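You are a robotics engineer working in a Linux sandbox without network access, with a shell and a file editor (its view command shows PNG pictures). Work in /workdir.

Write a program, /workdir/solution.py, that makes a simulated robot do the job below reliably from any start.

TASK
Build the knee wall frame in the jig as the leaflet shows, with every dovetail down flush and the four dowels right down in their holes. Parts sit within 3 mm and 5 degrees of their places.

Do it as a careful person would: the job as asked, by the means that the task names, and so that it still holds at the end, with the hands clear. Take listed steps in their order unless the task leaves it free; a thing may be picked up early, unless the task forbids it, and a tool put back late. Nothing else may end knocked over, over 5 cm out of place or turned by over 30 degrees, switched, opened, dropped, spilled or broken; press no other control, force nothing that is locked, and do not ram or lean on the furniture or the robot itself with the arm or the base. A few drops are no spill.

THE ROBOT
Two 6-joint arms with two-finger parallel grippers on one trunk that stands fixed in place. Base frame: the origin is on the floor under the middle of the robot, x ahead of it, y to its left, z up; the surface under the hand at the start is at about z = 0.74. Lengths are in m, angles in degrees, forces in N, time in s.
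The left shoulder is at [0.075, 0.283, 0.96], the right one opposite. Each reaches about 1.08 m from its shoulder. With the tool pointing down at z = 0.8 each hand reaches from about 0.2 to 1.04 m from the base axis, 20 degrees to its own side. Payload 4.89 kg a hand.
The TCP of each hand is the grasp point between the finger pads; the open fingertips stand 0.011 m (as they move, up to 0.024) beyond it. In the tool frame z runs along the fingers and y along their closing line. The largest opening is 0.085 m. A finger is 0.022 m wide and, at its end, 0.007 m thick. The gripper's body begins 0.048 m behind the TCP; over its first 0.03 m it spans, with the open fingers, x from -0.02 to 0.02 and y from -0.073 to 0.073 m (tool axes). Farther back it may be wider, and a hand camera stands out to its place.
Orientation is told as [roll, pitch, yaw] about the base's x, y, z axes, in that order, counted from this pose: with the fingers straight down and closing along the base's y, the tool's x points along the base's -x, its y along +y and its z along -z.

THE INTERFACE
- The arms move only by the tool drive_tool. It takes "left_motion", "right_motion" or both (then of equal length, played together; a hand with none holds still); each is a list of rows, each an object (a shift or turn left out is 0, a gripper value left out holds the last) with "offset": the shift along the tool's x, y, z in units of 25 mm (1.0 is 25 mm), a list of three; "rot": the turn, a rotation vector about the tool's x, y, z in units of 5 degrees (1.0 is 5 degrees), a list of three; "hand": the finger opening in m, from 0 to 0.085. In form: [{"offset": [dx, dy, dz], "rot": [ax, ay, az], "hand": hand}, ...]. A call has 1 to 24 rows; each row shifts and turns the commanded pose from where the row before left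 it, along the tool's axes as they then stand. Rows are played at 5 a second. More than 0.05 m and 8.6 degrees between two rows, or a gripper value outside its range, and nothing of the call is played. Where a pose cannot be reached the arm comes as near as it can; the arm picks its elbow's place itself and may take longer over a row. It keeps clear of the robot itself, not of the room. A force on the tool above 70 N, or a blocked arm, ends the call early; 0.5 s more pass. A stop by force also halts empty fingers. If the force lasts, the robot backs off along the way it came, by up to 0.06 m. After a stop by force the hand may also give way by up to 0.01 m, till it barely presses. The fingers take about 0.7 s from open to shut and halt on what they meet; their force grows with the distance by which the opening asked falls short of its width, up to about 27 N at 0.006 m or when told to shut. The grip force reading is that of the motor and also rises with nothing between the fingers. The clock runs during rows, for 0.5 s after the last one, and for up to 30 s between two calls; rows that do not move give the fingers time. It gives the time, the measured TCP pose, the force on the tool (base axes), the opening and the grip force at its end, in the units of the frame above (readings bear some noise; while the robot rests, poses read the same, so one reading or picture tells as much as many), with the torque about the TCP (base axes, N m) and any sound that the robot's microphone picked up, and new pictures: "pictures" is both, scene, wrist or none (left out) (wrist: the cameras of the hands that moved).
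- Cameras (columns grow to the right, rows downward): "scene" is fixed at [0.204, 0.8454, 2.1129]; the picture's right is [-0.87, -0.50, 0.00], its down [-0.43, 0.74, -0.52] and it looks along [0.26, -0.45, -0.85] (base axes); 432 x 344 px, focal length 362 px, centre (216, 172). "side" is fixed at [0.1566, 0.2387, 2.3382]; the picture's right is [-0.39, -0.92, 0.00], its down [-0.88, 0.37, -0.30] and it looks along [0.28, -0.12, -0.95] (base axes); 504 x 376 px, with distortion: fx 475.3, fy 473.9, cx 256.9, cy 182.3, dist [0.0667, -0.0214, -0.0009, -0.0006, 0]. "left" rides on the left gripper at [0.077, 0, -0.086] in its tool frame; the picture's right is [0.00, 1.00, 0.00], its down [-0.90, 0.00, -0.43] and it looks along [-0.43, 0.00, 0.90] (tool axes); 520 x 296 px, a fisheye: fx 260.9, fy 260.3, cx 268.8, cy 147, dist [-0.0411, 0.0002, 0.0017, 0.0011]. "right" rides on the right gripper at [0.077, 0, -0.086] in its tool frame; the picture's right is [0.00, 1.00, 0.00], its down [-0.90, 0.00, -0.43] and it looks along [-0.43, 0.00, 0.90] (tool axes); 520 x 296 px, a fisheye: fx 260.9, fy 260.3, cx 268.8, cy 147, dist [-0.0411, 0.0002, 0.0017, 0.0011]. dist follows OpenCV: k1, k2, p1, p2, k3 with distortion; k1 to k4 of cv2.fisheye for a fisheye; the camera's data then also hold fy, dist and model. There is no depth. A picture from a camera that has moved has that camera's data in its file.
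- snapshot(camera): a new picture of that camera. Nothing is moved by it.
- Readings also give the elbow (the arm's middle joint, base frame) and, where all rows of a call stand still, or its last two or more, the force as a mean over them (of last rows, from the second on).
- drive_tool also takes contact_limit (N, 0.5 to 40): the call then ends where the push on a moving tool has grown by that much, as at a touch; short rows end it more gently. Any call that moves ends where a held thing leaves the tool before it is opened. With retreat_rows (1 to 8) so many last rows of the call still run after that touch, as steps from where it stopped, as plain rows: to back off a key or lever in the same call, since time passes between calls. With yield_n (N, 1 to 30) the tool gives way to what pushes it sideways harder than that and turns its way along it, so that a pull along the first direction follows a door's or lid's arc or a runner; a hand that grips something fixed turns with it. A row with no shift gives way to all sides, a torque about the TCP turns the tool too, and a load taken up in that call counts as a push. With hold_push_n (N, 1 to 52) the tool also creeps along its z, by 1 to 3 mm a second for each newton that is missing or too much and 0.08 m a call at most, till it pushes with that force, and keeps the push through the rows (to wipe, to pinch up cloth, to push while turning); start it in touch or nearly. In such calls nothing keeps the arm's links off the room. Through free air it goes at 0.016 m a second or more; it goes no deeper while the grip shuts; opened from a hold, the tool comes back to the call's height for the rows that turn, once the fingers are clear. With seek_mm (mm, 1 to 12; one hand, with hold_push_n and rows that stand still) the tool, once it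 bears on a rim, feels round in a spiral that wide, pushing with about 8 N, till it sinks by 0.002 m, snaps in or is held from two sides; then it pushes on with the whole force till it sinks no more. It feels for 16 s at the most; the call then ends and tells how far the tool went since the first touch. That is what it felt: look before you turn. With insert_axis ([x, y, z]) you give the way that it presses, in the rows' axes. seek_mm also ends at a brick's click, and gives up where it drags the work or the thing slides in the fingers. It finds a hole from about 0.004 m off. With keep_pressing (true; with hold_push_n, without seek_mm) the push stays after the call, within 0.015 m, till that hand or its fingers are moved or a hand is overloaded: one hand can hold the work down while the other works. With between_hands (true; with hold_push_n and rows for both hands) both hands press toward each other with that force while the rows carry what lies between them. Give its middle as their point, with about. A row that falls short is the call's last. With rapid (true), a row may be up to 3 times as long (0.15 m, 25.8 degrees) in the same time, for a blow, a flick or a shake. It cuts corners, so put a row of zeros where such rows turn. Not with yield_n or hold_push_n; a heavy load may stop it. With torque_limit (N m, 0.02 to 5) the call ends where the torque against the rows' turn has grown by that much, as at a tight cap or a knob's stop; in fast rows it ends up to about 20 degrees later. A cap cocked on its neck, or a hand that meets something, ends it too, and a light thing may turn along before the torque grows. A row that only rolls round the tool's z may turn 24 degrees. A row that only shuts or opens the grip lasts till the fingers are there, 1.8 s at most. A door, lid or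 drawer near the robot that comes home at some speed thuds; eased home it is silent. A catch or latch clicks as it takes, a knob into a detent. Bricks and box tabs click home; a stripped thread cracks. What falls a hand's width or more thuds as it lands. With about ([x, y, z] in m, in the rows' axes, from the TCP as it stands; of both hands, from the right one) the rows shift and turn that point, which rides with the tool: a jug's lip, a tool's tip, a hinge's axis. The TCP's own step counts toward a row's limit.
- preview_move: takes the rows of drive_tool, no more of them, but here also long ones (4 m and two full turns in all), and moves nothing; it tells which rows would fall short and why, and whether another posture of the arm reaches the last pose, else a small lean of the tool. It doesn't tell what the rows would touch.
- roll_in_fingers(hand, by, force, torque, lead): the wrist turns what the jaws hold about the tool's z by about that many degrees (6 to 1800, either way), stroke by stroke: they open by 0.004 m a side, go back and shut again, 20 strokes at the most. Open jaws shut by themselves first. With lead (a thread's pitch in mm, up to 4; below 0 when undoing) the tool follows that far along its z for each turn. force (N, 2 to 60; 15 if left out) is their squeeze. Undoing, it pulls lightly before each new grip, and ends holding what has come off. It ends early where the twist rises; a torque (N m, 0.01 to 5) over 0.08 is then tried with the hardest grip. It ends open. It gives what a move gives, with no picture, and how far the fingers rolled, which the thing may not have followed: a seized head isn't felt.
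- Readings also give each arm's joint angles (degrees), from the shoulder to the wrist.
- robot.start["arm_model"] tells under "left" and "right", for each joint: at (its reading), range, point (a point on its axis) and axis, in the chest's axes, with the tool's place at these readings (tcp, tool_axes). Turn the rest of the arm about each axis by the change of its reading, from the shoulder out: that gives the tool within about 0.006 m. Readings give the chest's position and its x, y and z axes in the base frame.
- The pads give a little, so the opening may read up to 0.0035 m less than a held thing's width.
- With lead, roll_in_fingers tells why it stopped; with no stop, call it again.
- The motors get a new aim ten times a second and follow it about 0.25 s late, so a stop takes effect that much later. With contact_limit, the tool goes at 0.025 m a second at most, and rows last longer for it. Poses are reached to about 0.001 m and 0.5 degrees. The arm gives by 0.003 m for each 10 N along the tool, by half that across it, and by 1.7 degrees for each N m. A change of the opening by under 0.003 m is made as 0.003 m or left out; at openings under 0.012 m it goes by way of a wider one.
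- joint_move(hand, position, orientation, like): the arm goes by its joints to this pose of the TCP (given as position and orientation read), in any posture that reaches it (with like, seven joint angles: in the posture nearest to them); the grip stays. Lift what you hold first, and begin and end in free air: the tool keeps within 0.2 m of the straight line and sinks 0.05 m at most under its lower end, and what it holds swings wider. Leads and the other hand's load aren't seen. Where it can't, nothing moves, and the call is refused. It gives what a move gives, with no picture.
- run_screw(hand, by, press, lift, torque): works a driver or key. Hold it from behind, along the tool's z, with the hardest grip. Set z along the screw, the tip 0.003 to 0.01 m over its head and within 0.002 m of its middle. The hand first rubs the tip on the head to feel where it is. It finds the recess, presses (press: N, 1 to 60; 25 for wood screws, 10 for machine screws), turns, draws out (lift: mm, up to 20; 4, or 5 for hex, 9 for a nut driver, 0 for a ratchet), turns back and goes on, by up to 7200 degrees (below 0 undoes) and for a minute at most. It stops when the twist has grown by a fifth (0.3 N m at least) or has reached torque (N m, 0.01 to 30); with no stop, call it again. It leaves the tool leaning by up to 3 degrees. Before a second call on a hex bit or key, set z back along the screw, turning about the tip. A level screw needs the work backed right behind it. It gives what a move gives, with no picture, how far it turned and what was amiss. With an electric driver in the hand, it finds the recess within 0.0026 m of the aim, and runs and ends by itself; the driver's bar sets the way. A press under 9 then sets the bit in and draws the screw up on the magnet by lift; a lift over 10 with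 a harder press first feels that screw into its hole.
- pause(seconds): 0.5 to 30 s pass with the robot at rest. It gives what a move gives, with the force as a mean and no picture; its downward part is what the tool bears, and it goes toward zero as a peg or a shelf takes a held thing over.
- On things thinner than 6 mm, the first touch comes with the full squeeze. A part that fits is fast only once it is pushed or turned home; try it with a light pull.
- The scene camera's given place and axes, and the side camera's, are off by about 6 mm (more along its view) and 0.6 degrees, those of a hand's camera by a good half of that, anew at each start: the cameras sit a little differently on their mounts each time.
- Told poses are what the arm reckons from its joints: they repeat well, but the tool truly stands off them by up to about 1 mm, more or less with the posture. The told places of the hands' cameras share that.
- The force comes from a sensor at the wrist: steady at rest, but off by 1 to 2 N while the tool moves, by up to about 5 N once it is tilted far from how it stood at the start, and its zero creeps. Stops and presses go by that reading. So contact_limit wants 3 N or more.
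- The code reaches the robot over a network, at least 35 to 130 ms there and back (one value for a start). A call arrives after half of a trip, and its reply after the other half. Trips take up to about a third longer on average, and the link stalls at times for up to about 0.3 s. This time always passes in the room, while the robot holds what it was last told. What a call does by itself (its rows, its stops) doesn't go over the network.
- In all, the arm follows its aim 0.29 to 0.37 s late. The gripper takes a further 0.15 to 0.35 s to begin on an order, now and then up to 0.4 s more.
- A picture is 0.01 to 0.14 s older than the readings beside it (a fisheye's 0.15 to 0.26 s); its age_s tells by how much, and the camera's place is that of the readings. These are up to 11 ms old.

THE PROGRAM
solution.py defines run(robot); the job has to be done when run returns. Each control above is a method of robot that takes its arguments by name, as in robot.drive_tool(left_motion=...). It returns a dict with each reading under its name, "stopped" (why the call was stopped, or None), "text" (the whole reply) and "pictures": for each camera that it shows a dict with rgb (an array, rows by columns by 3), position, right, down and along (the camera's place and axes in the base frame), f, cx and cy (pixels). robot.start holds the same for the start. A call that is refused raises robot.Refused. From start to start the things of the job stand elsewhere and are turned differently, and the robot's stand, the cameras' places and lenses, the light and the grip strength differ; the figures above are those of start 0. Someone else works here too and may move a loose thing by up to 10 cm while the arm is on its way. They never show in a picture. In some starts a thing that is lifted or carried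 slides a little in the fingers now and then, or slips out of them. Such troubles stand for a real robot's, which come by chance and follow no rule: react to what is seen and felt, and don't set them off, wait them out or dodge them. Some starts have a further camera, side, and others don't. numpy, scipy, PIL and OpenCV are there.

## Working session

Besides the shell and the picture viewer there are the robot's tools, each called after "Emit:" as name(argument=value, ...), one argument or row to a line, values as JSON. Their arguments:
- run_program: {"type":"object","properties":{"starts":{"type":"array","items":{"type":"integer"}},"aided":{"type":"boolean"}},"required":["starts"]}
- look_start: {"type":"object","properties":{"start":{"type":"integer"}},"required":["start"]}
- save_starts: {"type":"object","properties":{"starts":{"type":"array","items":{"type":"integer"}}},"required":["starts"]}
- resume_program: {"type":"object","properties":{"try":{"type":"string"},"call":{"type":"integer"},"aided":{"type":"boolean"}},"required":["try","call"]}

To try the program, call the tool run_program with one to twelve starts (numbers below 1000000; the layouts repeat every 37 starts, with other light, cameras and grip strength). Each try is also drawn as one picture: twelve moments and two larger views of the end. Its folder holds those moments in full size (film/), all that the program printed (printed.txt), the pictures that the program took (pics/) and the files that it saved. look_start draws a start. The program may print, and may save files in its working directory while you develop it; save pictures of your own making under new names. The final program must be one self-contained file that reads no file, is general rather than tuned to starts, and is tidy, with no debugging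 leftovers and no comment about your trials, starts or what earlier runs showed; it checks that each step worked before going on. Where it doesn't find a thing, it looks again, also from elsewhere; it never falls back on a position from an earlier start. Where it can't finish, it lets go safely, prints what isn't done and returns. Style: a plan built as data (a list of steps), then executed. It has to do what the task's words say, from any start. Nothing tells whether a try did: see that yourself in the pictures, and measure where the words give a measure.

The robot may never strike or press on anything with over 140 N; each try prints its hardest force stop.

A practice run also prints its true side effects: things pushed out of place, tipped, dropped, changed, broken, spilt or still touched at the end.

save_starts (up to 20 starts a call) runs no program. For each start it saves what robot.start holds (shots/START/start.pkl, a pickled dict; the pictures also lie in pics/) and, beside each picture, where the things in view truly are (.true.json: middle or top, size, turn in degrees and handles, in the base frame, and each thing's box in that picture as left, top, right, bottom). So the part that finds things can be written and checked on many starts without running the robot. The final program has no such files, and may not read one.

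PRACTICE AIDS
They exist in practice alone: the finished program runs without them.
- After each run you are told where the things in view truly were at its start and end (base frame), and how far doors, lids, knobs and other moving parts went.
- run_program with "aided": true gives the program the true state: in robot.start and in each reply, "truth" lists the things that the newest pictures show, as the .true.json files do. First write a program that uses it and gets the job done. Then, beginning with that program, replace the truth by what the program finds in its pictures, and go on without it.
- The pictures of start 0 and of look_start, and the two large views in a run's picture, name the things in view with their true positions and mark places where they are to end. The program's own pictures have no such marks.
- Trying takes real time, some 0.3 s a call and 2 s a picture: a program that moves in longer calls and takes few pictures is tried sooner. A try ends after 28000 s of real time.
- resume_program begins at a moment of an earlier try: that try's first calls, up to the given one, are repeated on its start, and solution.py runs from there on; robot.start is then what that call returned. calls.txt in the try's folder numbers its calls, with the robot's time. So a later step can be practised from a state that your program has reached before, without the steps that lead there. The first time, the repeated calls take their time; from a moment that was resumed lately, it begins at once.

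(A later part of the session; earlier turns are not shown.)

```bash
cd /workdir; sed -n 420,790p src/d_job.py
```

```text
        return True

    def track_down(self, step):
        """Follows up where things went astray, then the rest of the table if the step's part is missing."""
        leads, self.leads = self.leads, []
        last = leads[-1] if leads else self.bench.jig.pose[:3, 3]
        everywhere = apply(self.bench.jig.pose, list(product((-0.08, 0.22), (-0.52, -0.18, 0.18, 0.52), (0,))))
        everywhere = sorted(everywhere, key=lambda site: np.linalg.norm(site - last))
        for site in leads + everywhere * (self.searches < SEARCHES):
            if self.missing()[step.shape] or (self.missing() and any(site is lead for lead in leads)):
                for spot in self.inspect(site)[:2]:
                    if self.missing()[step.shape]:
                        self.inspect(spot)
        self.searches += bool(self.missing()[step.shape])

    # Handling a part

    def reach_for(self, route):
        """Brings the fingers to the part, after a last look at it."""
        arm, part, hold = self.use(route.arm), route.part, route.hold
        self.bench.tried[arm, hold] += 20
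        self.travel(arm, backed_off(route.grasp, LOOK_BACK), hold.opening)
        if not self.still_there([arm.look()], part):
            self.lose(part, part.pose[:3, 3])
            raise Setback(f"the {part.shape.name} is no longer where it was")
        arm.settle(backed_off(route.grasp, 0.045))
        touched = arm.feel(route.grasp, force=8 if hold.margin > 0 else 15, stride=0.005)
        if touched and np.linalg.norm((arm.tool - route.grasp)[:3, 3]) > 0.002 - min(hold.margin, 0):
            self.lose(part, part.pose[:3, 3])
            raise Setback(f"the fingers met something on the way to the {part.shape.name}")

    def grasp(self, route):
        self.reach_for(route)
        route.arm.set_fingers(0)
        self.carrying = route
        route.grip, route.bias = centred(inverse(route.arm.tool) @ route.grasp @ route.hold.grip), np.eye(4)
        self.check_hold()

    def gauge(self):
        """Measures the grip on a timber that still stands flat, which shows up the bias of such a measurement."""
        route, view = self.carrying, self.carrying.arm.look()
        seen = self.measure_grip(view, route.shape.solid)
        if not seen or np.linalg.norm(route.tip) > 10:
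            self.release()
            raise Setback(f"the {route.shape.name} is not in the fingers as it should be")
        if level_under(route.part) and level_under(seen) and abs(route.held[2, 1]) < 0.03:
            route.grip = centred(inverse(view.tool) @ levelled([view], seen, held=True).pose)
        route.bias = inverse(seen.pose) @ route.held

    def lose(self, part, site):
        self.bench.loose.remove(part)
        self.leads.append(site)

    def holds_part(self):
        return abs(self.carrying.arm.reading("finger_gap") - self.carrying.hold.span) < 0.004

    def check_hold(self):
        if not self.holds_part():
            raise Setback(f"the {self.carrying.shape.name} is not in the fingers")

    def measure_grip(self, view, shape):
        """Finds how the part sits in the fingers; returns it as it is seen, or None if it cannot be made out."""
        route = self.carrying
        self.check_hold()
        held = find_held(view, shape, route.grip @ inverse(route.bias))
        if held:
            route.grip = centred(inverse(view.tool) @ held.pose @ route.bias)
        return held

    def lift(self):
        route = self.carrying
        start, lift = route.arm.tool, self.bench.lift(route, route.held)
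        if lift > 0.005:
            route.arm.move(raised(start, min(lift, 0.03)), stride=0.01)
            self.check_hold()
            route.arm.move(self.bench.lifted(route.arm, start, lift), stride=0.02)
        self.check_hold()

    def carry(self):
        """Takes the part to above its seat; a dowel stops just short of the frame."""
        route, arm = self.carrying, self.carrying.arm
        self.lift()
        way = self.bench.way_round(route, route.held[:3, 3]) if route.shape.kind is DOWEL else []
        way = [tool for tool in map(route.tool_for, way) if self.bench.can_pass(arm, tool)]
        for tool in way or [route.tool_for(raised(route.seat, self.bench.lift(route, route.seat)))]:
            self.travel(arm, tool)
        self.check_hold()

    def lower(self, clear, has_caught=lambda: False):
        """Lowers the part from this far above its seat until it goes no further; a brush in passing does not count."""
        route, arm = self.carrying, self.carrying.arm
        arm.settle(route.tool_for(raised(route.seat, min(clear + 0.009, self.bench.lift(route, route.seat)))))
        goal = route.tool_for(raised(route.seat, -route.shape.sink))
        for _ in range(5):
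            before = arm.tool[2, 3]
            touched = arm.feel(goal, force=route.shape.push)
            self.check_hold()
            if has_caught() or not touched or not goal[2, 3] + 0.006 < arm.tool[2, 3] < before - 0.001:
                return

    def fit_timber(self):
        """Lowers the timber into the frame. An end that catches tips it, and the next try aims off from there."""
        def has_caught():
            if not self.measure_grip(route.arm.look(), route.shape):
                raise Setback(f"the {route.shape.name} cannot be made out over its place")
            return abs(route.held[2, 0]) > 0.045

        route = self.carrying
        if not self.measure_grip(route.arm.look(), route.shape.solid) or np.linalg.norm(route.tip) > MOST_TIP:
            raise Setback(f"the {route.shape.name} has shifted too far in the fingers")
        self.lower(0.025 if route.shape is PLATE else HEIGHT, has_caught)
        if not is_seated(route.shape, route.held, route.seat):
            route.seat = route.seat @ pose(-0.0012 * np.sign(route.held[2, 0]))
            raise Setback(f"the {route.shape.name} did not go right down")

    def fit_dowel(self):
        route, view = self.carrying, self.carrying.arm.look()
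        if not is_end_on(route.grip):
            self.measure_grip(view, DOWEL)
        if np.linalg.norm(route.tip) > MOST_TIP:
            raise Setback("the dowel has shifted too far in the fingers")
        route.seat = find_hole(view, route.seat)
        self.lower(HOLE_DEPTH)
        if route.held[2, 3] - route.seat[2, 3] > 0.012:
            raise Setback("the dowel did not go into its hole")

    def release(self):
        """Lets go and draws back. The part then counts as astray until it has been seen."""
        route, self.carrying = self.carrying, None
        self.lose(route.part, route.held[:3, 3])
        route.arm.set_fingers(route.hold.opening)
        route.arm.move(backed_off(route.arm.tool, 0.04), backed_off(route.arm.tool, LOOK_BACK), stride=0.02)

    def set_down(self):
        self.carry()
        self.lower(HEIGHT)
        self.release()

    def put_away(self):
        self.carrying.seat = self.bench.resting_place(self.carrying)
        self.set_down()

    # Setting things right

    def roll_over(self, route):
        """Rolls a toppled timber over its edge, past the point of balance, and eases it down."""
        arm, shape = route.arm, route.shape
        self.grasp(route)
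        tools = rolled(arm.tool, route.part)
        arm.move(*(raised(tool, 0.002) for tool in tools), stride=0.01)
        arm.feel(raised(tools[-1], -0.002), force=4, stride=0.0005)
        self.carrying = None
        self.lose(route.part, arm.tool[:3, 3])
        arm.set_fingers(shape.width + 0.004)
        arm.move(backed_off(arm.tool, 0.07), stride=0.004)
        arm.move(raised(arm.tool, 0.1))

    def slide(self, route):
        """Drags or pushes a part along the surface that it lies on."""
        arm, part = route.arm, route.part
        move = inverse(part.pose) @ route.seat
        self.reach_for(route)
        self.lose(part, route.seat[:3, 3])
        if route.hold.span:
            arm.set_fingers(0)
        start = raised(arm.tool, 0.002 * bool(route.hold.span))
        arm.feel(start, part.pose @ move @ inverse(part.pose) @ start, force=15, stride=0.005)
        arm.set_fingers(route.hold.opening)
        arm.move(backed_off(arm.tool, 0.06), stride=0.01)

    def move_aside(self, route):
        self.grasp(route)
        self.set_down()

    def step_for(self, part):
        return next(step for step in self.todo if step.shape is part.shape.kind)

    def remedy(self, part):
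        """An action and its route for one move toward having the part upright and free, or None."""
        bench = self.bench
        if route := bench.rolling(part):
            return self.roll_over, route
        if route := bench.way_aside(part, self.step_for(part)):
            return self.move_aside, route
        for gap, neighbour in product((0.08, 0.02), bench.in_the_way(part)):
            if route := bench.way_aside(neighbour, self.step_for(neighbour), part, gap):
                return self.move_aside, route
        if not isinstance(part.shape, Dowel) and (route := bench.way_out(part)):
            return self.slide, route
        return None

    def sort_out(self, part):
        if remedy := self.remedy(part):
            action, route = remedy
            action(route)
        elif self.bench.may_wedge:
            self.lose(part, part.pose[:3, 3])
            raise Setback(f"there is no way to take the {part.shape.name} from where it lies")
        self.bench.may_wedge = not remedy

    def choose(self, step, parts):
        """The route for this step, such that the part's twin can still be set as well."""
        twins = [other for other in self.todo if other is not step and other.shape is step.shape]
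        routes = [route for route in (self.bench.route(part, step) for part in parts) if route]
        if len(routes) == 2 and len(twins) == 1:
            for route in routes:
                rest = self.bench.route(parts[route.part is parts[0]], twins[0])
                route.cost += rest.cost if rest else 1000
        return min(routes, key=lambda route: route.cost, default=None)

    def prepare(self, step):
        """Deals with what has fallen or shifted, and returns the step's route; None if its part is in already."""
        bench, seats = self.bench, [self.bench.seat(step) @ pose(yaw=turn) for turn in step.shape.symmetries]
        if step.shape is DOWEL and self.leads and self.dowel_is_home(self.arm_for(seats[0][:3, 3]), seats[0]):
            return None
        for _ in range(ATTEMPTS):
            self.track_down(step)
            parts = [part for part in bench.loose if part.shape.kind is step.shape]
            if not parts:
                raise Setback(f"no {step.shape.name} is to be seen")
            for part, seat in product(parts, seats):
                if part.shape is step.shape and is_seated(part.shape, part.pose, seat):
                    bench.loose.remove(part)
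                    return None
            stray = max(filter(is_astray, bench.loose), key=lambda part: part.pose[2, 3], default=None)
            if stray and stray.shape is not step.shape:
                self.sort_out(stray)
            elif route := self.choose(step, [stray] if stray else parts):
                return route
            else:
                self.sort_out(stray or parts[0])
        raise Setback(f"the {step.shape.name} cannot be got ready")

    # The steps

    def dowel_rise(self, arm, seat):
        """How far the dowel in this hole stands proud of its place; None if none is seen there."""
        tools = self.stations(arm, seat[:3, 3], seat[2, 3] + 0.09, sorted(range(-120, 121, 30), key=abs))
        nearest = min(tools, key=lambda tool: round(np.linalg.norm((tool @ pose(-0.04) - seat)[:2, 3]), 2))
        views, dowel = [self.look_from(arm, nearest)], Thing(SET_DOWEL, seat, (0.001, 0.001, 0.004) + (1e-5,) * 3)
        scan(views, dowel, [raised(seat, rise) for rise in np.arange(-0.002, HOLE_DEPTH, 0.001)], 0.0012)
        fit(views, [dowel], (3, 2, 2))
        return dowel.pose[2, 3] - seat[2, 3] if min(dowel.support) > 0.5 else None

    def press_down(self, arm, top):
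        """Presses on the top of a set dowel with the shut fingertips, and tells how far down they got."""
        tools = [backed_off(compose((top @ hold.tool)[:3, :3], top[:3, 3]), fingertip_reach(0)) for hold in DOWEL.holds]
        tools = [tool for tool in tools if self.bench.can_pass(arm, raised(tool, 0.05)) and self.bench.can_pass(arm, tool)]
        tool = min(tools, key=lambda tool: awkwardness(tool) + 300 * tool[2, 2])
        self.travel(arm, raised(tool, 0.05), 0)
        arm.settle(raised(tool, 0.01))
        arm.feel(raised(tool, -HOLE_DEPTH), force=18)
        sunk = tool[2, 3] - arm.tool[2, 3]
        arm.move(raised(arm.tool, 0.05))
        return sunk

    def dowel_is_home(self, arm, seat):
        """Looks whether a dowel is right down in this hole, and presses it home if it stands proud."""
        rise = self.dowel_rise(arm, seat)
        if rise is not None and rise > 0.002:
            rise -= self.press_down(arm, raised(seat, rise))
        return rise is not None and abs(rise) < 0.004

    def confirm(self, route):
        """Checks the part that has just been let go."""
        if route.shape is DOWEL:
            in_place = self.dowel_is_home(route.arm, route.seat)
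        else:
            seen = Thing(route.shape, route.seat, (0.001, 0.001, 0.005, 0.3, 1, 0.5))
            fit([route.arm.look()], [seen], (4, 3, 2, 2))
            in_place = seen.support[0] > 0.65 and abs(seen.pose[2, 3] - route.seat[2, 3]) < 0.006
        if not in_place:
            raise Setback(f"the {route.shape.name} is not seen in its place")
        self.leads.pop()

    def set_part(self, step):
        if not self.carrying:
            route = self.prepare(step)
            if route is None:
                return
            self.grasp(route)
            if step.shape is not DOWEL:
                self.gauge()
        route = self.carrying
        self.carry()
        if step.shape is DOWEL:
            self.fit_dowel()
        else:
            self.fit_timber()
        self.release()
        self.confirm(route)

    def recover(self, step):
        """Notes where a part slipped out; a part still held gets one more try, then a fresh grasp."""
        route = self.carrying
        if not route:
            return
        route.arm.set_fingers(0)
        route.setbacks += 1
        if not self.holds_part():
            self.carrying = None
            self.lose(route.part, route.arm.tool[:3, 3])
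            route.arm.set_fingers(route.hold.opening)
        elif route.setbacks > 4:
            self.release()
        elif route.setbacks > 2 or np.linalg.norm(route.tip) > MOST_TIP or not self.is_bound_for(route, step):
            self.put_away()

    def is_bound_for(self, route, step):
        return route.shape is step.shape and np.linalg.norm((route.seat - self.bench.seat(step))[:3, 3]) < 0.006

    def attempt(self, step):
        self.bench.tried, self.bench.may_wedge, self.searches = Counter(), False, 0
        for _ in range(ATTEMPTS):
            if succeeds(self.set_part, step):
                return True
            while self.carrying and not succeeds(self.recover, step):
                pass
            if self.searches > SEARCHES:
                break
        return False

    def build(self):
        if any(succeeds(self.survey) for _ in range(3)):
            while self.todo and self.attempt(self.todo[0]):
                step = self.todo.pop(0)
                self.bench.placed.append(Thing(step.shape, self.bench.seat(step)))
        if self.carrying and not succeeds(self.put_away) and self.carrying:
            succeeds(self.release)
        for arm in self.arms:
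            succeeds(self.park, arm)


def succeeds(action, *arguments):
    try:
        action(*arguments)
        return True
    except Setback as setback:
        print(f"Setback: {setback}.")
        return False


def stands_ready(part):
    """Whether it is a timber that stands upright on the table."""
    return isinstance(part.shape, Timber) and level_under(part) == TABLE


def is_astray(part):
    return isinstance(part.shape, Bar) and not stands_ready(part)


def camera_at(x, y, z, yaw, tilt):
    """The tool pose that has the hand's camera at this place."""
    return pose(x, y, z, pitch=tilt, yaw=yaw) @ FINGERS_DOWN @ pose(*-CAMERA_PLACE)


def run(robot):
    builder = Builder(robot, build_plan())
    builder.build()
    for step in builder.todo:
        print(f"Not done: {step}.")
    if not builder.todo:
        print("The frame is built and dowelled.")
```

```bash
cd /workdir; cat src/a_geo.py | sed -n 1,300p
```

```text
"""Builds the dovetailed knee wall frame in its jig and sets its four dowels.

Everything is found and measured with the two hand cameras, by fitting the known shapes of the
things to the edges in the pictures. Poses are 4 x 4 matrices, lengths are in m and angles in
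degrees. A thing's origin is the middle of its top, with x along it and z up.
"""
from collections import Counter
from copy import copy
from dataclasses import dataclass, replace
from functools import cache, cached_property
from itertools import combinations, islice, product

import cv2
import numpy as np
from scipy import ndimage
from scipy.spatial.transform import Rotation

TABLE = 0.74
WIDTH, HEIGHT, TAIL = 0.038, 0.063, 0.0145
BOARD = TABLE + 0.012
FRAME_TOP = BOARD + HEIGHT
DOWEL_RADIUS, DOWEL_LENGTH, DOWEL_CHAMFER = 0.006, 0.065, 0.002
HOLE_RADIUS, HOLE_DEPTH = 0.0064, 0.040
RACKED_DOWEL_TOP = TABLE + 0.070
WIDE_OPEN = 0.085
TRAVEL_HEIGHT = TABLE + 0.19
HAND_LENGTH, FULL_STRETCH, LOWEST_WRIST, NEAREST_WRIST = 0.249, 0.93, TABLE + 0.12, 0.28
LOOK_BACK = 0.14
ROLL_ANGLE, MOST_TIP = 64, 30
ATTEMPTS, SEARCHES = 10, 2


# ---------------------------------------------------------------- poses

def pose(x=0.0, y=0.0, z=0.0, roll=0.0, pitch=0.0, yaw=0.0):
    return compose(Rotation.from_euler("xyz", [roll, pitch, yaw], degrees=True).as_matrix(), (x, y, z))


def compose(rotation, position):
    matrix = np.eye(4)
    matrix[:3, :3], matrix[:3, 3] = rotation, position
    return matrix


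def twisted(twist):
    """The pose for a shift (three values) and a rotation vector in degrees (three more)."""
    return compose(cv2.Rodrigues(np.radians(twist[3:]))[0], twist[:3])


def twist_between(start, end):
    step = inverse(start) @ end
    return np.r_[step[:3, 3], Rotation.from_matrix(step[:3, :3]).as_rotvec(degrees=True)]


def inverse(matrix):
    return compose(matrix[:3, :3].T, -matrix[:3, :3].T @ matrix[:3, 3])


def apply(matrix, points):
    return np.asarray(points) @ matrix[:3, :3].T + matrix[:3, 3]


def raised(matrix, rise):
    return pose(z=rise) @ matrix


def unit(vectors):
    return vectors / (np.linalg.norm(vectors, axis=-1, keepdims=True) + 1e-12)


def ramp(values, low, high):
    return np.clip((values - low) / (high - low), 0, 1)


def wrap(angle):
    return (angle + 180) % 360 - 180


def heading(matrix):
    return np.degrees(np.arctan2(matrix[1, 0], matrix[0, 0]))


FINGERS_DOWN = pose(pitch=180)
CAMERA_PLACE = np.array([0.077, 0, -0.086])


# ---------------------------------------------------------------- room for the hand

def box(low, high, frame=np.eye(4)):
    """A box as the pose of its middle and its half sizes."""
    return frame @ pose(*np.add(low, high) / 2), np.subtract(high, low) / 2


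def box_points(low, high, spacing):
    counts = np.ceil(np.subtract(high, low) / spacing).astype(int) + 1
    return np.array(list(product(*map(np.linspace, low, high, counts))))


def fingertip_reach(opening):
    """How far the fingertips stand beyond the TCP."""
    return 0.024 - 0.0572 * (0.995 - np.sqrt(1 - (opening / 0.1144 - 0.1) ** 2))


FINGER_SECTIONS = [(0, 0.007, 0.011), (0.006, 0.0125, 0.012), (0.009, 0.014, 0.012), (0.018, 0.014, 0.012),
                   (0.028, 0.014, 0.012), (0.037, 0.014, 0.012), (0.041, 0.0195, 0.013), (0.047, 0.031, 0.014),
                   (0.055, 0.037, 0.017), (0.063, 0.043, 0.018), (0.072, 0.05, 0.018), (0.088, 0.064, 0.018)]
PALM_POINTS = np.vstack([box_points((-0.018, -0.04, -0.078), (0.018, 0.04, -0.048), 0.02),
                         box_points((-0.04, -0.04, -0.25), (0.04, 0.04, -0.08), 0.04),
                         box_points((0.045, -0.03, -0.12), (0.1, 0.03, -0.07), 0.03)])


@cache
def hand_points(*openings):
    """Points all over the hand and its camera, in the tool's frame, with the fingers at these openings."""
    fingers = [(k * half_width, side * min(opening / 2 + share * thickness, 0.073), fingertip_reach(opening) - back)
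               for opening, (back, thickness, half_width), k, side, share
               in product(openings, FINGER_SECTIONS, (-1, 0, 1), (1, -1), (0, 0.5, 1))]
    return np.vstack([fingers, PALM_POINTS])


def hidden_by(boxes, eye, points):
    """Which of the points cannot be seen from the eye."""
    ends = np.vstack([eye, points + 0.004 * unit(eye - points)])
    hidden = np.zeros(len(points), bool)
    for middle, half in boxes:
        local = apply(inverse(middle), ends)
        low, high = ((side * half - local[0]) / (local[1:] - local[0] + 1e-12) for side in (1, -1))
        enters, leaves = np.minimum(low, high).max(axis=1), np.maximum(low, high).min(axis=1)
        hidden |= np.maximum(enters, 0) < np.minimum(leaves, 1)
    return hidden


class Obstacles:
    """The boxes that some things fill, widened by a berth."""

    def __init__(self, things, berth=0.0):
        self.boxes = [(thing.pose @ middle, half + (berth, berth, 0))
                      for thing in things for middle, half in thing.shape.boxes]
        self.frames, self.halves = map(np.array, zip(*((inverse(middle), half) for middle, half in self.boxes)))

    def distances(self, points):
        """How far each point is from the nearest box; below zero inside one."""
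        local = self.frames[:, :3, :3] @ points.T + self.frames[:, :3, 3:]
        return (np.abs(local) - self.halves[..., None]).max(axis=1).min(axis=0)

    def room(self, tool, points):
        """The least gap between points that ride with the tool and the boxes or the table."""
        points = apply(tool, points)
        return min(self.distances(points).min(), points[:, 2].min() - TABLE)


# ---------------------------------------------------------------- shapes

@dataclass
class Edges:
    """Points on a thing's edges as one camera sees them, in the thing's own frame."""
    points: np.ndarray
    along: np.ndarray
    outward: np.ndarray
    weight: np.ndarray
    crosswise: np.ndarray


@dataclass(eq=False)
class Hold:
    """A way to take a thing: the tool's pose in the thing's frame, and the carried shape's in the tool's.

    The fingers come with the opening and shut to the span; the margin is the room that they need.
    """
    cost: float
    tool: np.ndarray
    opening: float
    span: float
    margin: float
    carried: object = None
    grip: np.ndarray = None

    def __post_init__(self):
        if self.grip is None:
            self.grip = inverse(self.tool)

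    @property
    def points(self):
        return hand_points(self.opening, self.span or self.opening)

    @property
    def lowest_point(self):
        """How low the hand gets in the frame of the carried shape."""
        return apply(inverse(self.grip), self.points)[:, 2].min()


def trace(corners, spacing=0.003):
    """Points and directions along a closed outline that runs anticlockwise round the material."""
    points, along = [], []
    for start, end in zip(corners, np.roll(corners, -1, axis=0)):
        length = np.linalg.norm(end - start)
        count = max(1, int((length - 0.003) / spacing))
        margin = min(0.0015 / length, 0.4)
        share = margin + (np.arange(count) + 0.5) / count * (1 - 2 * margin)
        points.append(start + share[:, None] * (end - start))
        along.append(np.tile((end - start) / length, (count, 1)))
    points, along = (np.pad(np.vstack(rows), ((0, 0), (0, 1))) for rows in (points, along))
    return points, along, np.cross(along, [0, 0, 1])


class Bar:
    """A timber as it lies, known by the outline of its upper face."""
    colour, contrast, push, sink = (1, 0, 0), 0.10, 11, 0.004

    def __init__(self, name, body, length, width, height, outline):
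        self.name, self.body, self.length, self.width, self.height = name, body, length, width, height
        self.boxes = [box((-length / 2, -width / 2, -height), (length / 2, width / 2, 0))]
        self.points, self.along, self.outward = trace(np.array(outline))
        self.crosswise = np.abs(self.points[:, 1]) < width / 2 - 1e-4
        self.end_holds = self.holds_at((body / 2 - 0.012, 0.012 - body / 2), (0, 20, -20), (0,))
        beside = [pose(end * (length / 2 + 0.017), 0, fingertip_reach(0) + 0.016 - height, yaw=flip) @ FINGERS_DOWN
                  for end, flip in product((1, -1), (0, 180))]
        self.pushes = [Hold(400, tool, 0, 0, 0.002) for tool in beside]
        self.face = body, width

    def edges(self, eye):
        """Where a side shows beyond the outline the edge is weaker and counts less."""
        sight = eye - self.points
        side_angle = self.height * np.sum(sight * self.outward, axis=1) / np.sum(sight ** 2, axis=1)
        weight = np.select([side_angle < 0.003, side_angle < 0.014], [1.0, 0.05], 0.4)
        return Edges(self.points, self.along, self.outward, weight, self.crosswise)

    def poses_under(self, face):
        """The poses that it may have if its upper face is seen roughly at this pose."""
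        return [face @ pose(shift) for shift in np.arange(-1, 1, 0.02) * self.body / 5]

    def holds_at(self, shifts, tilts=range(-20, 51, 10), rolls=(0, 10, -10, 18, -18)):
        """Leaning the hand gains reach. Narrow or shallow holds are for where other things are close."""
        styles = [(0, 0.012, 0.011, 0.003), (25, 0.012, 0.005, 0.001), (40, 0, 0.005, 0.0005), (120, 0, 0.005, -0.004)]
        holds = []
        for (cost, depth, play, margin), shift, tilt, roll in product(styles, shifts, tilts, rolls):
            if abs(shift) < self.body / 2 - 0.01 and not (roll and (cost or shift != shifts[0])):
                tool = pose(shift, 0, -depth * np.cos(np.radians(tilt)) ** 2, pitch=tilt) @ FINGERS_DOWN
                cost += abs(tilt) + 6 * abs(roll) + 1000 * min(abs(shift), 0.05)
                holds += [Hold(cost, turned @ pose(roll=roll), self.width + play, self.width, margin, grip=inverse(turned))
                          for turned in (tool, pose(yaw=180) @ tool)]
        return holds


class Timber(Bar):
    """An upright member of the frame; sockets are given as (place along it, side)."""

    def __init__(self, name, body, sockets=(), tails=True):
        self.kind, self.sockets, self.tails = self, sockets, tails
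        outline = np.vstack([self._half(body / 2, 1), -self._half(body / 2, -1)])
        super().__init__(name, body, body + 2 * TAIL * tails, WIDTH, HEIGHT, outline)
        self.symmetries, self.push = (0,) if sockets else (0, 180), 11 if tails else 18
        self.holds = self.holds_at((0, 0.012, -0.012, 0.025, -0.025, 0.045, -0.045))
        self.solid, self.on_side = Solid(self, outline), Toppled(self, HEIGHT, WIDTH)
        self.guises = [self, self.on_side, Toppled(self, WIDTH, HEIGHT)] + [self.solid] * (body < 0.1)

    def _half(self, end, side):
        face, floor = WIDTH / 2, WIDTH / 2 - 0.0153
        corners = [(end, face)]
        for x in sorted((x * side for x, s in self.sockets if s == side), reverse=True):
            corners += [(x + 0.0087, face), (x + 0.0127, floor), (x - 0.0127, floor), (x - 0.0087, face)]
        corners.append((-end, face))
        if self.tails:
            corners += [(-end, 0.008), (-end - TAIL, 0.012), (-end - TAIL, -0.012), (-end, -0.008)]
        return np.array(corners)


class Solid(Bar):
    """A timber known by all its edges: as it is seen in the hand, or when it stands on its end."""

    def __init__(self, timber, outline):
        super().__init__(timber.name, timber.body, timber.length, WIDTH, HEIGHT, outline)
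        self.kind, self.face = timber, (HEIGHT, WIDTH)
        self.holds = self.holds_at((0, 0.012, -0.012), range(-70, 71, 10))
        end, tip, side, (x, y, z) = timber.body / 2, timber.length / 2, WIDTH / 2, np.eye(3)
        knee, foot = (end, side, -0.045), (end - 0.0025 * timber.tails, side, -HEIGHT)
        corner, flank = (tip, 0.0103, -0.037), unit(y - 0.27 * x)
        quarter = [((end, side, 0), knee, x, y), (knee, foot, x, y), (foot, foot * (x + z), x, -z), (foot, foot * (y + z), y, -z)]
        if timber.tails:
            quarter += [((tip, 0.012, 0), corner, x, flank), (corner, corner * (x + z), x, -z),
                        (corner, (end, 0.0065, -0.04), flank, -z)]
        rows = [(point, along, z, outward) for point, along, outward in zip(self.points, self.along, self.outward)]
        for edge, mirror in product(quarter, product((1, -1), (1, -1), (1,))):
            start, stop, *normals = np.array(edge) * mirror
            count = int(np.linalg.norm(stop - start) / 0.004)
            rows += [(start + (k + 0.5) / count * (stop - start), unit(stop - start), *normals) for k in range(count)]
        self.points, self.along, *self.normals = np.array(rows).transpose(1, 0, 2)
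        self.cores = [box(np.add(foot, (0, -0.001, 0.001)) * (-1, -1, 1), (foot[0], side - 0.001, -0.001)),
                      box((0.001 - tip, -0.008, -0.036), (tip - 0.001, 0.008, -0.001))]

    def edges(self, eye):
        """An edge counts most where just one of its two faces shows."""
        first, second = (np.sum(unit(eye - self.points) * normal, axis=1) for normal in self.normals)
        lesser, (_, y, z) = np.minimum(first, second), self.points.T
        weight = np.select([lesser < 0.01, lesser < 0.06], [1.0, 0.05], 0.4) * np.where(z < 0, 0.5, 1)
        outward = np.where((first < second)[:, None], *self.normals)
        shown = (np.maximum(first, second) > 0.1) & ~hidden_by(self.cores, eye, self.points)
        return Edges(self.points, self.along, outward, weight * shown, np.abs(y) < WIDTH / 2 - 1e-4)

    def poses_under(self, face):
```

```bash
cd /workdir; cat src/a_geo.py | sed -n 300,545p; cat src/c_arm.py
```

```text
    def poses_under(self, face):
        return [face @ pose(shift, pitch=-90) @ pose(-end, 0, HEIGHT / 2)
                for shift, end in product(np.arange(-0.02, 0.02, 0.001), (self.body / 2, self.length / 2))]


class Toppled(Bar):
    """A timber that lies upside down, or on its side with its top toward +y."""
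    symmetries = (0,)

    def __init__(self, timber, width, height):
        self.kind, end, face = timber, timber.body / 2, width / 2
        foot = end - 0.0025 * timber.tails
        if width > height and timber.tails:
            half = [(foot, -face), (end, 0.018 - face), (end, face - 0.04), (end + TAIL, face - 0.037), (end + TAIL, face)]
        else:
            half = [(foot, -face), (foot, face)]
        super().__init__(timber.name, timber.body, timber.length, width, height, half + [(-x, y) for x, y in half[::-1]])
        self.points[np.abs(self.points[:, 0]) > end + 1e-4, 2] = -0.008
        shifts = (0.024, -0.024, 0.045, -0.045) if timber.sockets else (0, 0.012, -0.012, 0.025, -0.025)
        self.holds = self.holds_at(shifts)
        tips = [pose(x * side, 0, fingertip_reach(width) - 0.011, yaw=flip) @ FINGERS_DOWN
                for x, side, flip in product((shifts[0], 0.06, 0.14, 0.19), (1, -1), (0, 180)) if x < end - 0.015]
        self.fingertip_holds = [Hold(200 * abs(tool[0, 3]), tool, width + 0.008, width, 0.001) for tool in tips]


class Jig:
    """The board with its twelve chamfered stops and the rack; the origin is the middle of the frame's top."""
    colour, contrast = (1, 0, -1), 0.15
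    stops = [(a * x, b * y, wide, long) for a in (1, -1) for b in (1, -1) for x, y, wide, long in
             [(0.2106, 0.160, 0.02, 0.06), (0.1514, 0.161, 0.02, 0.036), (0.181, 0.2507, 0.032, 0.02)]]
    profile = np.array([(0.0, -0.063), (0.0, -0.049), (0.0035, -0.041)])

    def __init__(self):
        square = np.array([(1, 1), (-1, 1), (-1, -1), (1, -1)]) / 2
        self.outlines = [square * (wide, long) + (x, y) for x, y, wide, long in self.stops]
        self.points, self.along, self.outward = map(np.vstack, zip(*map(trace, self.outlines)))
        self.boxes = [box((*outline[2], -0.075), (*outline[0], -0.041)) for outline in self.outlines]
        self.boxes += [box((-0.229, -0.27, -0.1), (0.229, 0.27, -0.063)),
                       box((0.25, -0.22, -0.1), (0.29, -0.04, -0.05)), box((0.259, -0.242, -0.1), (0.281, -0.018, -0.071))]

    def edges(self, eye):
        rings = np.array([self.points - inset * self.outward + (0, 0, z) for inset, z in self.profile])
        sight = rings - eye
        outermost = np.argmax(np.sum(sight * self.outward, axis=2) / -sight[..., 2], axis=0)
        points = rings[outermost, np.arange(len(outermost))]
        return Edges(points, self.along, self.outward, np.where(outermost, 1.0, 0.1), self.along[:, 0] != 0)


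def is_end_on(grip):
    """Whether the hand's camera looks along a dowel that is held so, and hence cannot tell how it sits."""
    return unit(apply(inverse(grip), CAMERA_PLACE))[2] > 0.95


class Dowel:
    """A standing dowel, known by its silhouette down to the depth to which it is exposed."""
    name, colour, contrast, push, sink = "dowel", (1, -1.15, 0), 0.05, 9, 0.004
    length = width = 2 * DOWEL_RADIUS
    body, height = length, DOWEL_LENGTH
    symmetries = range(0, 360, 20)
    boxes = [box((-DOWEL_RADIUS, -DOWEL_RADIUS, -DOWEL_LENGTH), (DOWEL_RADIUS, DOWEL_RADIUS, 0))]

    def __init__(self, exposed, kind=None):
        self.exposed, self.kind = exposed, kind or self
        self.holds = [self._hold(tilt, turn) for tilt, turn in product(range(-20, 51, 10), self.symmetries)]

    def _hold(self, tilt, turn):
        """So shallow that the fingertips clear the frame when the dowel is right down."""
        depth = 0.0225 - 0.010 * np.cos(np.radians(tilt)) - 0.011 * abs(np.sin(np.radians(tilt)))
        tool = pose(z=-depth, pitch=tilt) @ FINGERS_DOWN @ pose(z=-0.014)
        grip = inverse(tool)
        return Hold(abs(tilt) + 60 * is_end_on(grip), pose(yaw=turn) @ tool, 0.028, self.width, 0.001, self.kind, grip)

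    def edges(self, eye):
        toward, off_axis = np.arctan2(eye[1], eye[0]), np.hypot(eye[0], eye[1])
        graze, heights = np.arccos(DOWEL_RADIUS / max(off_axis, DOWEL_RADIUS)), -np.arange(0.004, self.exposed - 0.003, 0.002)
        rows = [(toward + side * graze, DOWEL_RADIUS, z, 0) for side, z in product((1, -1), heights)]
        for end, z in [(1, 0)] + [(-1, -DOWEL_LENGTH)] * (self.exposed >= DOWEL_LENGTH):
            beyond = end * (eye[2] - z)
            inset = DOWEL_CHAMFER * (abs(beyond) < off_axis)
            rows += [(toward + np.pi * (beyond > 0) + arc, DOWEL_RADIUS - inset, z - end * (DOWEL_CHAMFER - inset), end)
                     for arc in np.linspace(-1, 1, 9)]
        angle, radius, z, end = np.array(rows).T
        x, y, at_end = np.cos(angle), np.sin(angle), end != 0
        along = np.where(at_end[:, None], np.c_[-y, x, 0 * x], [0, 0, 1])
        return Edges(np.c_[radius * x, radius * y, z], along, unit(np.c_[x, y, end]), np.where(at_end, 1, 0.3), at_end)


class LyingDowel:
    """A dowel on its side.

    Taken near an end with the hand at a slant, it can be stood up in the air. Any other hold only
    serves to lay it somewhere else, and where there is room for none it is pushed along by its end.
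    """
    name, colour, contrast, push, sink = Dowel.name, Dowel.colour, Dowel.contrast, 5, -0.002
    length, width, height = DOWEL_LENGTH, 2 * DOWEL_RADIUS, 2 * DOWEL_RADIUS
    boxes = [box((-length / 2, -DOWEL_RADIUS, -height), (length / 2, DOWEL_RADIUS, 0))]
    standing = pose(length / 2, 0, -DOWEL_RADIUS, pitch=90)
    plays = [(0, 0.016), (30, 0.007)]
    rolls_and_skews = [(0, 0), (20, 0), (-20, 0)] + [(0, side * skew) for skew in (25, 45, 60) for side in (1, -1)]

    def __init__(self, kind):
        self.kind, self.end_holds = kind, []
        self.slanted_holds, self.pushes = list(self._slanted_holds()), list(self._pushes())
        self.holds = [hold for hold in self._holds() if hold.lowest_point + self.height > hold.margin]

    def _slanted_holds(self):
        for turn, flip, (cost, play), slant in product((0, 180), (0, 180), self.plays, (55, 45, 35)):
            corner = apply(pose(pitch=slant), (0.011, 0, 0))
            tool = pose(*(0.0095, 0, -0.005) + np.abs(corner)) @ self._tool(pose(pitch=slant), 0, 0, self.width, flip)
            grip = inverse(tool) @ self.standing
            cost += abs(slant - 50) + 60 * is_end_on(grip)
            yield Hold(cost, pose(yaw=turn) @ tool, self.width + play, self.width, 0.0005, self.kind, grip)

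    def _holds(self):
        """By its sides or by its ends. Pads that come askew square the dowel up as they shut."""
        bites = [(0, 0.005), (0, 0.0025), (0.004, 0.0035), (0.008, 0.0035)]
        for turn, flip, (cost, play), lean, (aside, bite) in product((0, 180), (0, 180), self.plays, range(0, 61, 15), bites):
            cost += lean / 2 + 2000 * (aside + 0.005 - bite)
            for side in (1, -1):
                tool = self._tool(pose(pitch=lean, yaw=turn + 90), side * aside, bite, self.length, flip)
                yield Hold(cost + 20, tool, self.length + play, self.length, 0.0005)
            square = self._tool(pose(pitch=lean), aside, bite, self.width, flip)
            for x, (roll, skew) in product((0, 0.012, -0.012, 0.024, -0.024), self.rolls_and_skews):
                if not skew or abs(x) < 0.02:
                    tool = pose(x, 0, -DOWEL_RADIUS, roll, 0, skew) @ raised(square, DOWEL_RADIUS)
                    passage = (self.width + 0.022 * abs(np.sin(np.radians(skew)))) / np.cos(np.radians(skew))
                    yield Hold(cost + abs(roll) + abs(skew) + 800 * abs(x), pose(yaw=turn) @ tool, passage + play, self.width,
                               0.0005, grip=inverse(pose(yaw=turn) @ pose(x) @ square if skew else pose(yaw=turn) @ tool))

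    def _pushes(self):
        """With the shut fingers or, in a narrow gap, with one of the open ones."""
        leans = [(0, 0), (0, 20), (0, -15)] + [(side * roll, 0) for roll in (6, 12, 25) for side in (1, -1)]
        for turn, y, (roll, pitch) in product((0, 180), (0, 0.0025, -0.0025, 0.005, -0.005), leans):
            frame = pose(yaw=turn) @ pose(self.length / 2 + 0.016, y, 0, roll, pitch)
            for (opening, finger), bite, yaw in product([(0, 0), (WIDE_OPEN, 0.047), (WIDE_OPEN, -0.047)],
                                                        (0.005, 0.001), range(0, 360, 90)):
                tool = self._tool(frame, 0, bite, opening, yaw) @ pose(y=finger)
                yield Hold(2000 * (abs(y) - bite) + 200 * opening + abs(roll + pitch) / 2, tool, opening, 0, 0.0005)

    @staticmethod
    def _tool(frame, aside, bite, span, yaw):
        """The tool for a frame on the axis, with the pads' middles aside of it and their tips beyond it by the bite."""
        return pose(z=-DOWEL_RADIUS) @ frame @ FINGERS_DOWN @ pose(aside, 0, bite - fingertip_reach(span), yaw=yaw)

    def edges(self, eye):
        edges, turn = self.kind.edges(apply(inverse(self.standing), eye)), self.standing[:3, :3].T
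        return Edges(apply(self.standing, edges.points), edges.along @ turn, edges.outward @ turn,
                     edges.weight, edges.crosswise)


class Hole:
    """The mouth of a dowel hole."""
    colour, contrast = (-1, 0, 0), 0.15

    def edges(self, eye):
        angle = np.linspace(0, 2 * np.pi, 24, endpoint=False)
        radial = np.c_[np.cos(angle), np.sin(angle), 0 * angle]
        return Edges(radial * HOLE_RADIUS, np.cross([0, 0, 1], radial), radial, np.ones(24), np.arange(24) % 2 > 0)


class Leaflet:
    """The front of the leaflet, an A3 tent card; the origin is the middle of its lower edge."""
    colour, contrast = (0, 0, 1), 0.08
    half_width, slope = 0.21, np.array([0.097, 0, 0.28])
    boxes = [box((0, -half_width, -0.1), (0.2, half_width, 0.3), pose(pitch=19.1))]

    def edges(self, eye):
        runs = [((0, -self.half_width, 0.005), (0, 2 * self.half_width, 0), (-1, 0, 0))]
        runs += [((0, side * self.half_width, 0), 0.7 * self.slope, (0, side, 0)) for side in (1, -1)]
        share = np.linspace(0.05, 0.95, 20)
        points = np.vstack([start + np.outer(share, run) for start, run, _ in runs])
        along, outward = (np.repeat([run[k] for run in runs], len(share), axis=0) for k in (1, 2))
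        return Edges(points, unit(along), outward, np.ones(len(points)), outward[:, 1] != 0)


PLATE = Timber("wall plate", 0.480, [(x, 1) for x in (-0.221, -0.101, 0, 0.101, 0.221)], tails=False)
END_STUD = Timber("end stud", 0.323, [(0, 1)])
JAMB_STUD = Timber("jamb stud", 0.323, [(0, 1), (-0.088, -1), (0.088, -1)])
HATCH_RAIL = Timber("hatch rail", 0.163, [(0, 1)])
NOGGING = Timber("nogging", 0.081)
JACK_STUD = Timber("jack stud", 0.054)
DOWEL = Dowel(DOWEL_LENGTH)
RACKED_DOWEL, SET_DOWEL = Dowel(0.038, DOWEL), Dowel(DOWEL_LENGTH - HOLE_DEPTH, DOWEL)
LYING_DOWEL, JIG, HOLE, LEAFLET = LyingDowel(DOWEL), Jig(), Hole(), Leaflet()

ON_THE_TABLE = (0.02, 0.02, 1e-5, 0.01, 0.01, 10)
ANY_WAY = (0.004, 0.004, 0.002, 2, 1, 3)
NEARLY_KNOWN = (0.001, 0.001, 0.001, 0.5, 0.5, 0.5)


@dataclass(eq=False)
class Thing:
    """A shape at a pose. Slack is how far a fit may move it, as a twist in its own frame."""
    shape: object
    pose: np.ndarray
    slack: tuple = ON_THE_TABLE
    support: tuple = (0.0, 0.0)


def bulk(shape, inset=0.0):
    """Points all through a part, in its own frame."""
    middle, half = shape.boxes[0]
    return apply(middle, box_points(inset - half, half - inset, 0.03))


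def level_under(thing, tolerance=0.004):
    """The height of the table or of the board if the thing lies flat on it, else None."""
    corners = footprint(thing)[:, 2] - thing.shape.height
    gap, level = min((np.abs(corners - level).max(), level) for level in (TABLE, BOARD))
    return level if gap < tolerance else None


def footprint(thing, margin=0.0):
    square = np.array([(1, 1, 0), (-1, 1, 0), (-1, -1, 0), (1, -1, 0)])
    return apply(thing.pose, square * (thing.shape.length / 2 + margin, thing.shape.width / 2 + margin, 0))


# ---------------------------------------------------------------- the plan

@dataclass(eq=False)
class Step:
    """One part to set, with its place relative to the middle of the frame's top."""
    shape: object
    x: float
    y: float
    yaw: float = 0.0

    def __str__(self):
        return f"{self.shape.name} at ({self.x:+.3f}, {self.y:+.3f}) in the jig"


def build_plan():
    """The leaflet's order. A timber's sockets (the jamb's single one) face its own +y."""
    return [
        Step(PLATE, 0.181, 0, 90), Step(PLATE, -0.181, 0, -90),
        Step(END_STUD, 0, -0.221, 0), Step(END_STUD, 0, 0.221, 180),
        Step(JAMB_STUD, 0, -0.101, 180), Step(JAMB_STUD, 0, 0.101, 0),
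        Step(NOGGING, 0, -0.161, 90), Step(NOGGING, 0, 0.161, 90),
        Step(HATCH_RAIL, 0.088, 0, -90), Step(HATCH_RAIL, -0.088, 0, 90),
        Step(JACK_STUD, 0.1345, 0, 0), Step(JACK_STUD, -0.1345, 0, 0),
        Step(DOWEL, -0.189, -0.161), Step(DOWEL, 0.189, -0.161),
        Step(DOWEL, 0.189, 0.161), Step(DOWEL, -0.189, 0.161),
    ]


# ---------------------------------------------------------------- arms

class Setback(Exception):
    """A step did not go as it should."""


def backed_off(tool, distance):
    return tool @ pose(z=-distance)


def yaw_and_lean(tool):
    """Splits the tool's orientation into a turn about the vertical and a lean (a rotation vector)."""
    x, y, z, w = Rotation.from_matrix((tool @ FINGERS_DOWN)[:3, :3]).as_quat()
    yaw = np.degrees(2 * np.arctan2(z, w))
    return yaw, twist_between(pose(yaw=yaw), tool @ FINGERS_DOWN)[3:]


class Arm:
    """One arm with its gripper and camera. Both arms share the robot's latest reply."""

    def __init__(self, robot, name, reply):
        self.robot, self.name, self.reply = robot, name, reply
        self.side = 1 if name == "left" else -1
        self.camera = Camera(np.eye(4), np.ones(3))
        model = robot.start["arm_model"][name]
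        self.real_joints = np.any(model["axis"], axis=1)
        self.axes = unit(np.array(model["axis"])[self.real_joints])
        self.pivots = np.array(model["point"])[self.real_joints] + reply["chest position"]
        self.rest = np.array(model["at"])[self.real_joints]
        self.limits = np.array(model["range"])[self.real_joints] + (4, -4)
        self.limits[2, 0] = 18
        self.rest_tool = compose(np.array(model["tool_axes"]).T, np.add(model["tcp"], reply["chest position"]))

    def reading(self, name):
        return self.reply[f"{self.name}_{name}"]

    @property
    def tool(self):
        return pose(*self.reading("position"), *self.reading("orientation")) @ FINGERS_DOWN

    def joints_for(self, tool):
        """Joint angles for a tool pose, and whether they reach it with the arm clear of the table."""
        joints, weight = self.rest.copy(), np.array([1, 1, 1, 0.005, 0.005, 0.005])
        for _ in range(30):
            chain, axes, pivots = np.eye(4), [], []
            for axis, pivot, angle in zip(self.axes, self.pivots, joints - self.rest):
                axes.append(chain[:3, :3] @ axis)
                pivots.append(apply(chain, pivot))
                turn = cv2.Rodrigues(axis * np.radians(angle))[0]
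                chain = chain @ compose(turn, pivot - turn @ pivot)
            now = chain @ self.rest_tool
            error = (twist_between(now, tool).reshape(2, 3) @ now[:3, :3].T).ravel() * weight
            if np.abs(error).max() < 2e-4:
                break
            jacobian = np.c_[np.radians(np.cross(axes, now[:3, 3] - pivots)), axes].T * weight[:, None]
            change = np.linalg.solve(jacobian.T @ jacobian + 3e-8 * np.eye(6), jacobian.T @ error)
            joints += change * min(1, 30 / np.abs(change).max())
            joints[2] = max(joints[2], 3)
        joints[5] = wrap(joints[5])
        within = np.all((joints > self.limits[:, 0]) & (joints < self.limits[:, 1]))
        return joints, bool(within and np.min(pivots[:5], axis=0)[2] > LOWEST_WRIST and np.abs(error).max() < 2e-4)

    def stretch(self, tool):
        """How far the wrist is from the shoulder; infinite where it is too near the trunk or the other arm."""
        wrist = tool[:3, 3] - HAND_LENGTH * tool[:3, 2]
        clear = wrist[0] > max(NEAREST_WRIST, 0.03 - self.side * wrist[1])
        return np.linalg.norm(wrist - self.pivots[0]) if clear else np.inf

    def reaches(self, *tools):
        return all(self.stretch(tool) < FULL_STRETCH for tool in tools) and all(self.joints_for(tool)[1] for tool in tools)

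    def _line(self, start, goal, stride):
        """Poses on a straight line, turning the way round that the last joint allows."""
        (yaw, lean), (goal_yaw, goal_lean) = yaw_and_lean(start), yaw_and_lean(goal)
        sense = -np.sign(self.axes[5] @ self.rest_tool[:3, 2])
        wrist_turn = sense * (self.joints_for(goal)[0][5] - self.joints_for(start)[0][5])
        turn, shift = wrist_turn + wrap(goal_yaw - yaw - wrist_turn), goal[:3, 3] - start[:3, 3]
        count = max(np.linalg.norm(shift) / stride, np.hypot(turn, np.linalg.norm(goal_lean - lean)) / 7.5, 1)
        return [pose(*start[:3, 3] + k * shift, yaw=yaw + k * turn)
                @ twisted(np.r_[0, 0, 0, lean + k * (goal_lean - lean)]) @ FINGERS_DOWN
                for k in np.linspace(0, 1, int(np.ceil(count)) + 1)[1:]]

    def path(self, goals, stride):
        poses = [self.tool]
        for goal in goals:
            poses += self._line(poses[-1], goal, stride)
        return poses

    def _drive(self, rows, **options):
        try:
            self.reply.update(self.robot.drive_tool(**{f"{self.name}_motion": rows}, **options))
        except self.robot.Refused as refusal:
            raise Setback(f"the {self.name} arm refused a move: {refusal}") from refusal
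        return self.reply["stopped"]

    def _follow(self, goals, stride, opening=None, **options):
        """Goes through the goals and tells why it stopped early, if it did."""
        path = self.path(goals, stride)
        twists = [twist_between(*pair) for pair in zip(path, path[1:] + path[-1:])]
        rows = [{"offset": (twist[:3] / 0.025).tolist(), "rot": (twist[3:] / 5).tolist()} for twist in twists]
        if opening is not None:
            rows[0]["hand"] = opening
        for first in range(0, len(rows), 24):
            stopped = self._drive(rows[first:first + 24], **options)
            if stopped:
                return stopped
        return None

    def move(self, *goals, stride=0.04, opening=None):
        stopped = self._follow(goals, stride, opening)
        if stopped:
            raise Setback(f"the {self.name} arm was stopped: {stopped}")

    def settle(self, goal):
        """Moves to the goal and takes up what error is left."""
        for _ in range(3):
            self.move(goal, stride=0.02)
            error = np.abs(twist_between(self.tool, goal))
            if error[:3].max() < 0.0007 and error[3:].max() < 0.4:
                return
        if error[:3].max() > 0.003 or error[3:].max() > 1.5:
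            raise Setback(f"the {self.name} arm does not get to its goal")

    def feel(self, *goals, force, stride=0.003):
        """Moves gently through the goals and tells whether something stopped it."""
        return bool(self._follow(goals, stride, contact_limit=force))

    def set_fingers(self, opening):
        self._drive([{"hand": opening}, {}])

    def look(self):
        self._drive([{}], pictures="wrist")
        return View(self.camera, self.reply["pictures"][self.name], self.tool, self.reading("finger_gap"))

    def rise(self):
        """Draws the empty hand back along its fingers and takes it up, drawn in where its reach demands."""
        if self.tool[2, 3] < TRAVEL_HEIGHT - 0.01:
            clear = backed_off(self.tool, min(0.05, TRAVEL_HEIGHT - self.tool[2, 3]))
            goal = raised(clear, TRAVEL_HEIGHT - clear[2, 3])
            while not self.reaches(goal) and goal[0, 3] > 0.6:
                goal = pose(x=-0.02) @ goal
            self.move(clear, goal)
```

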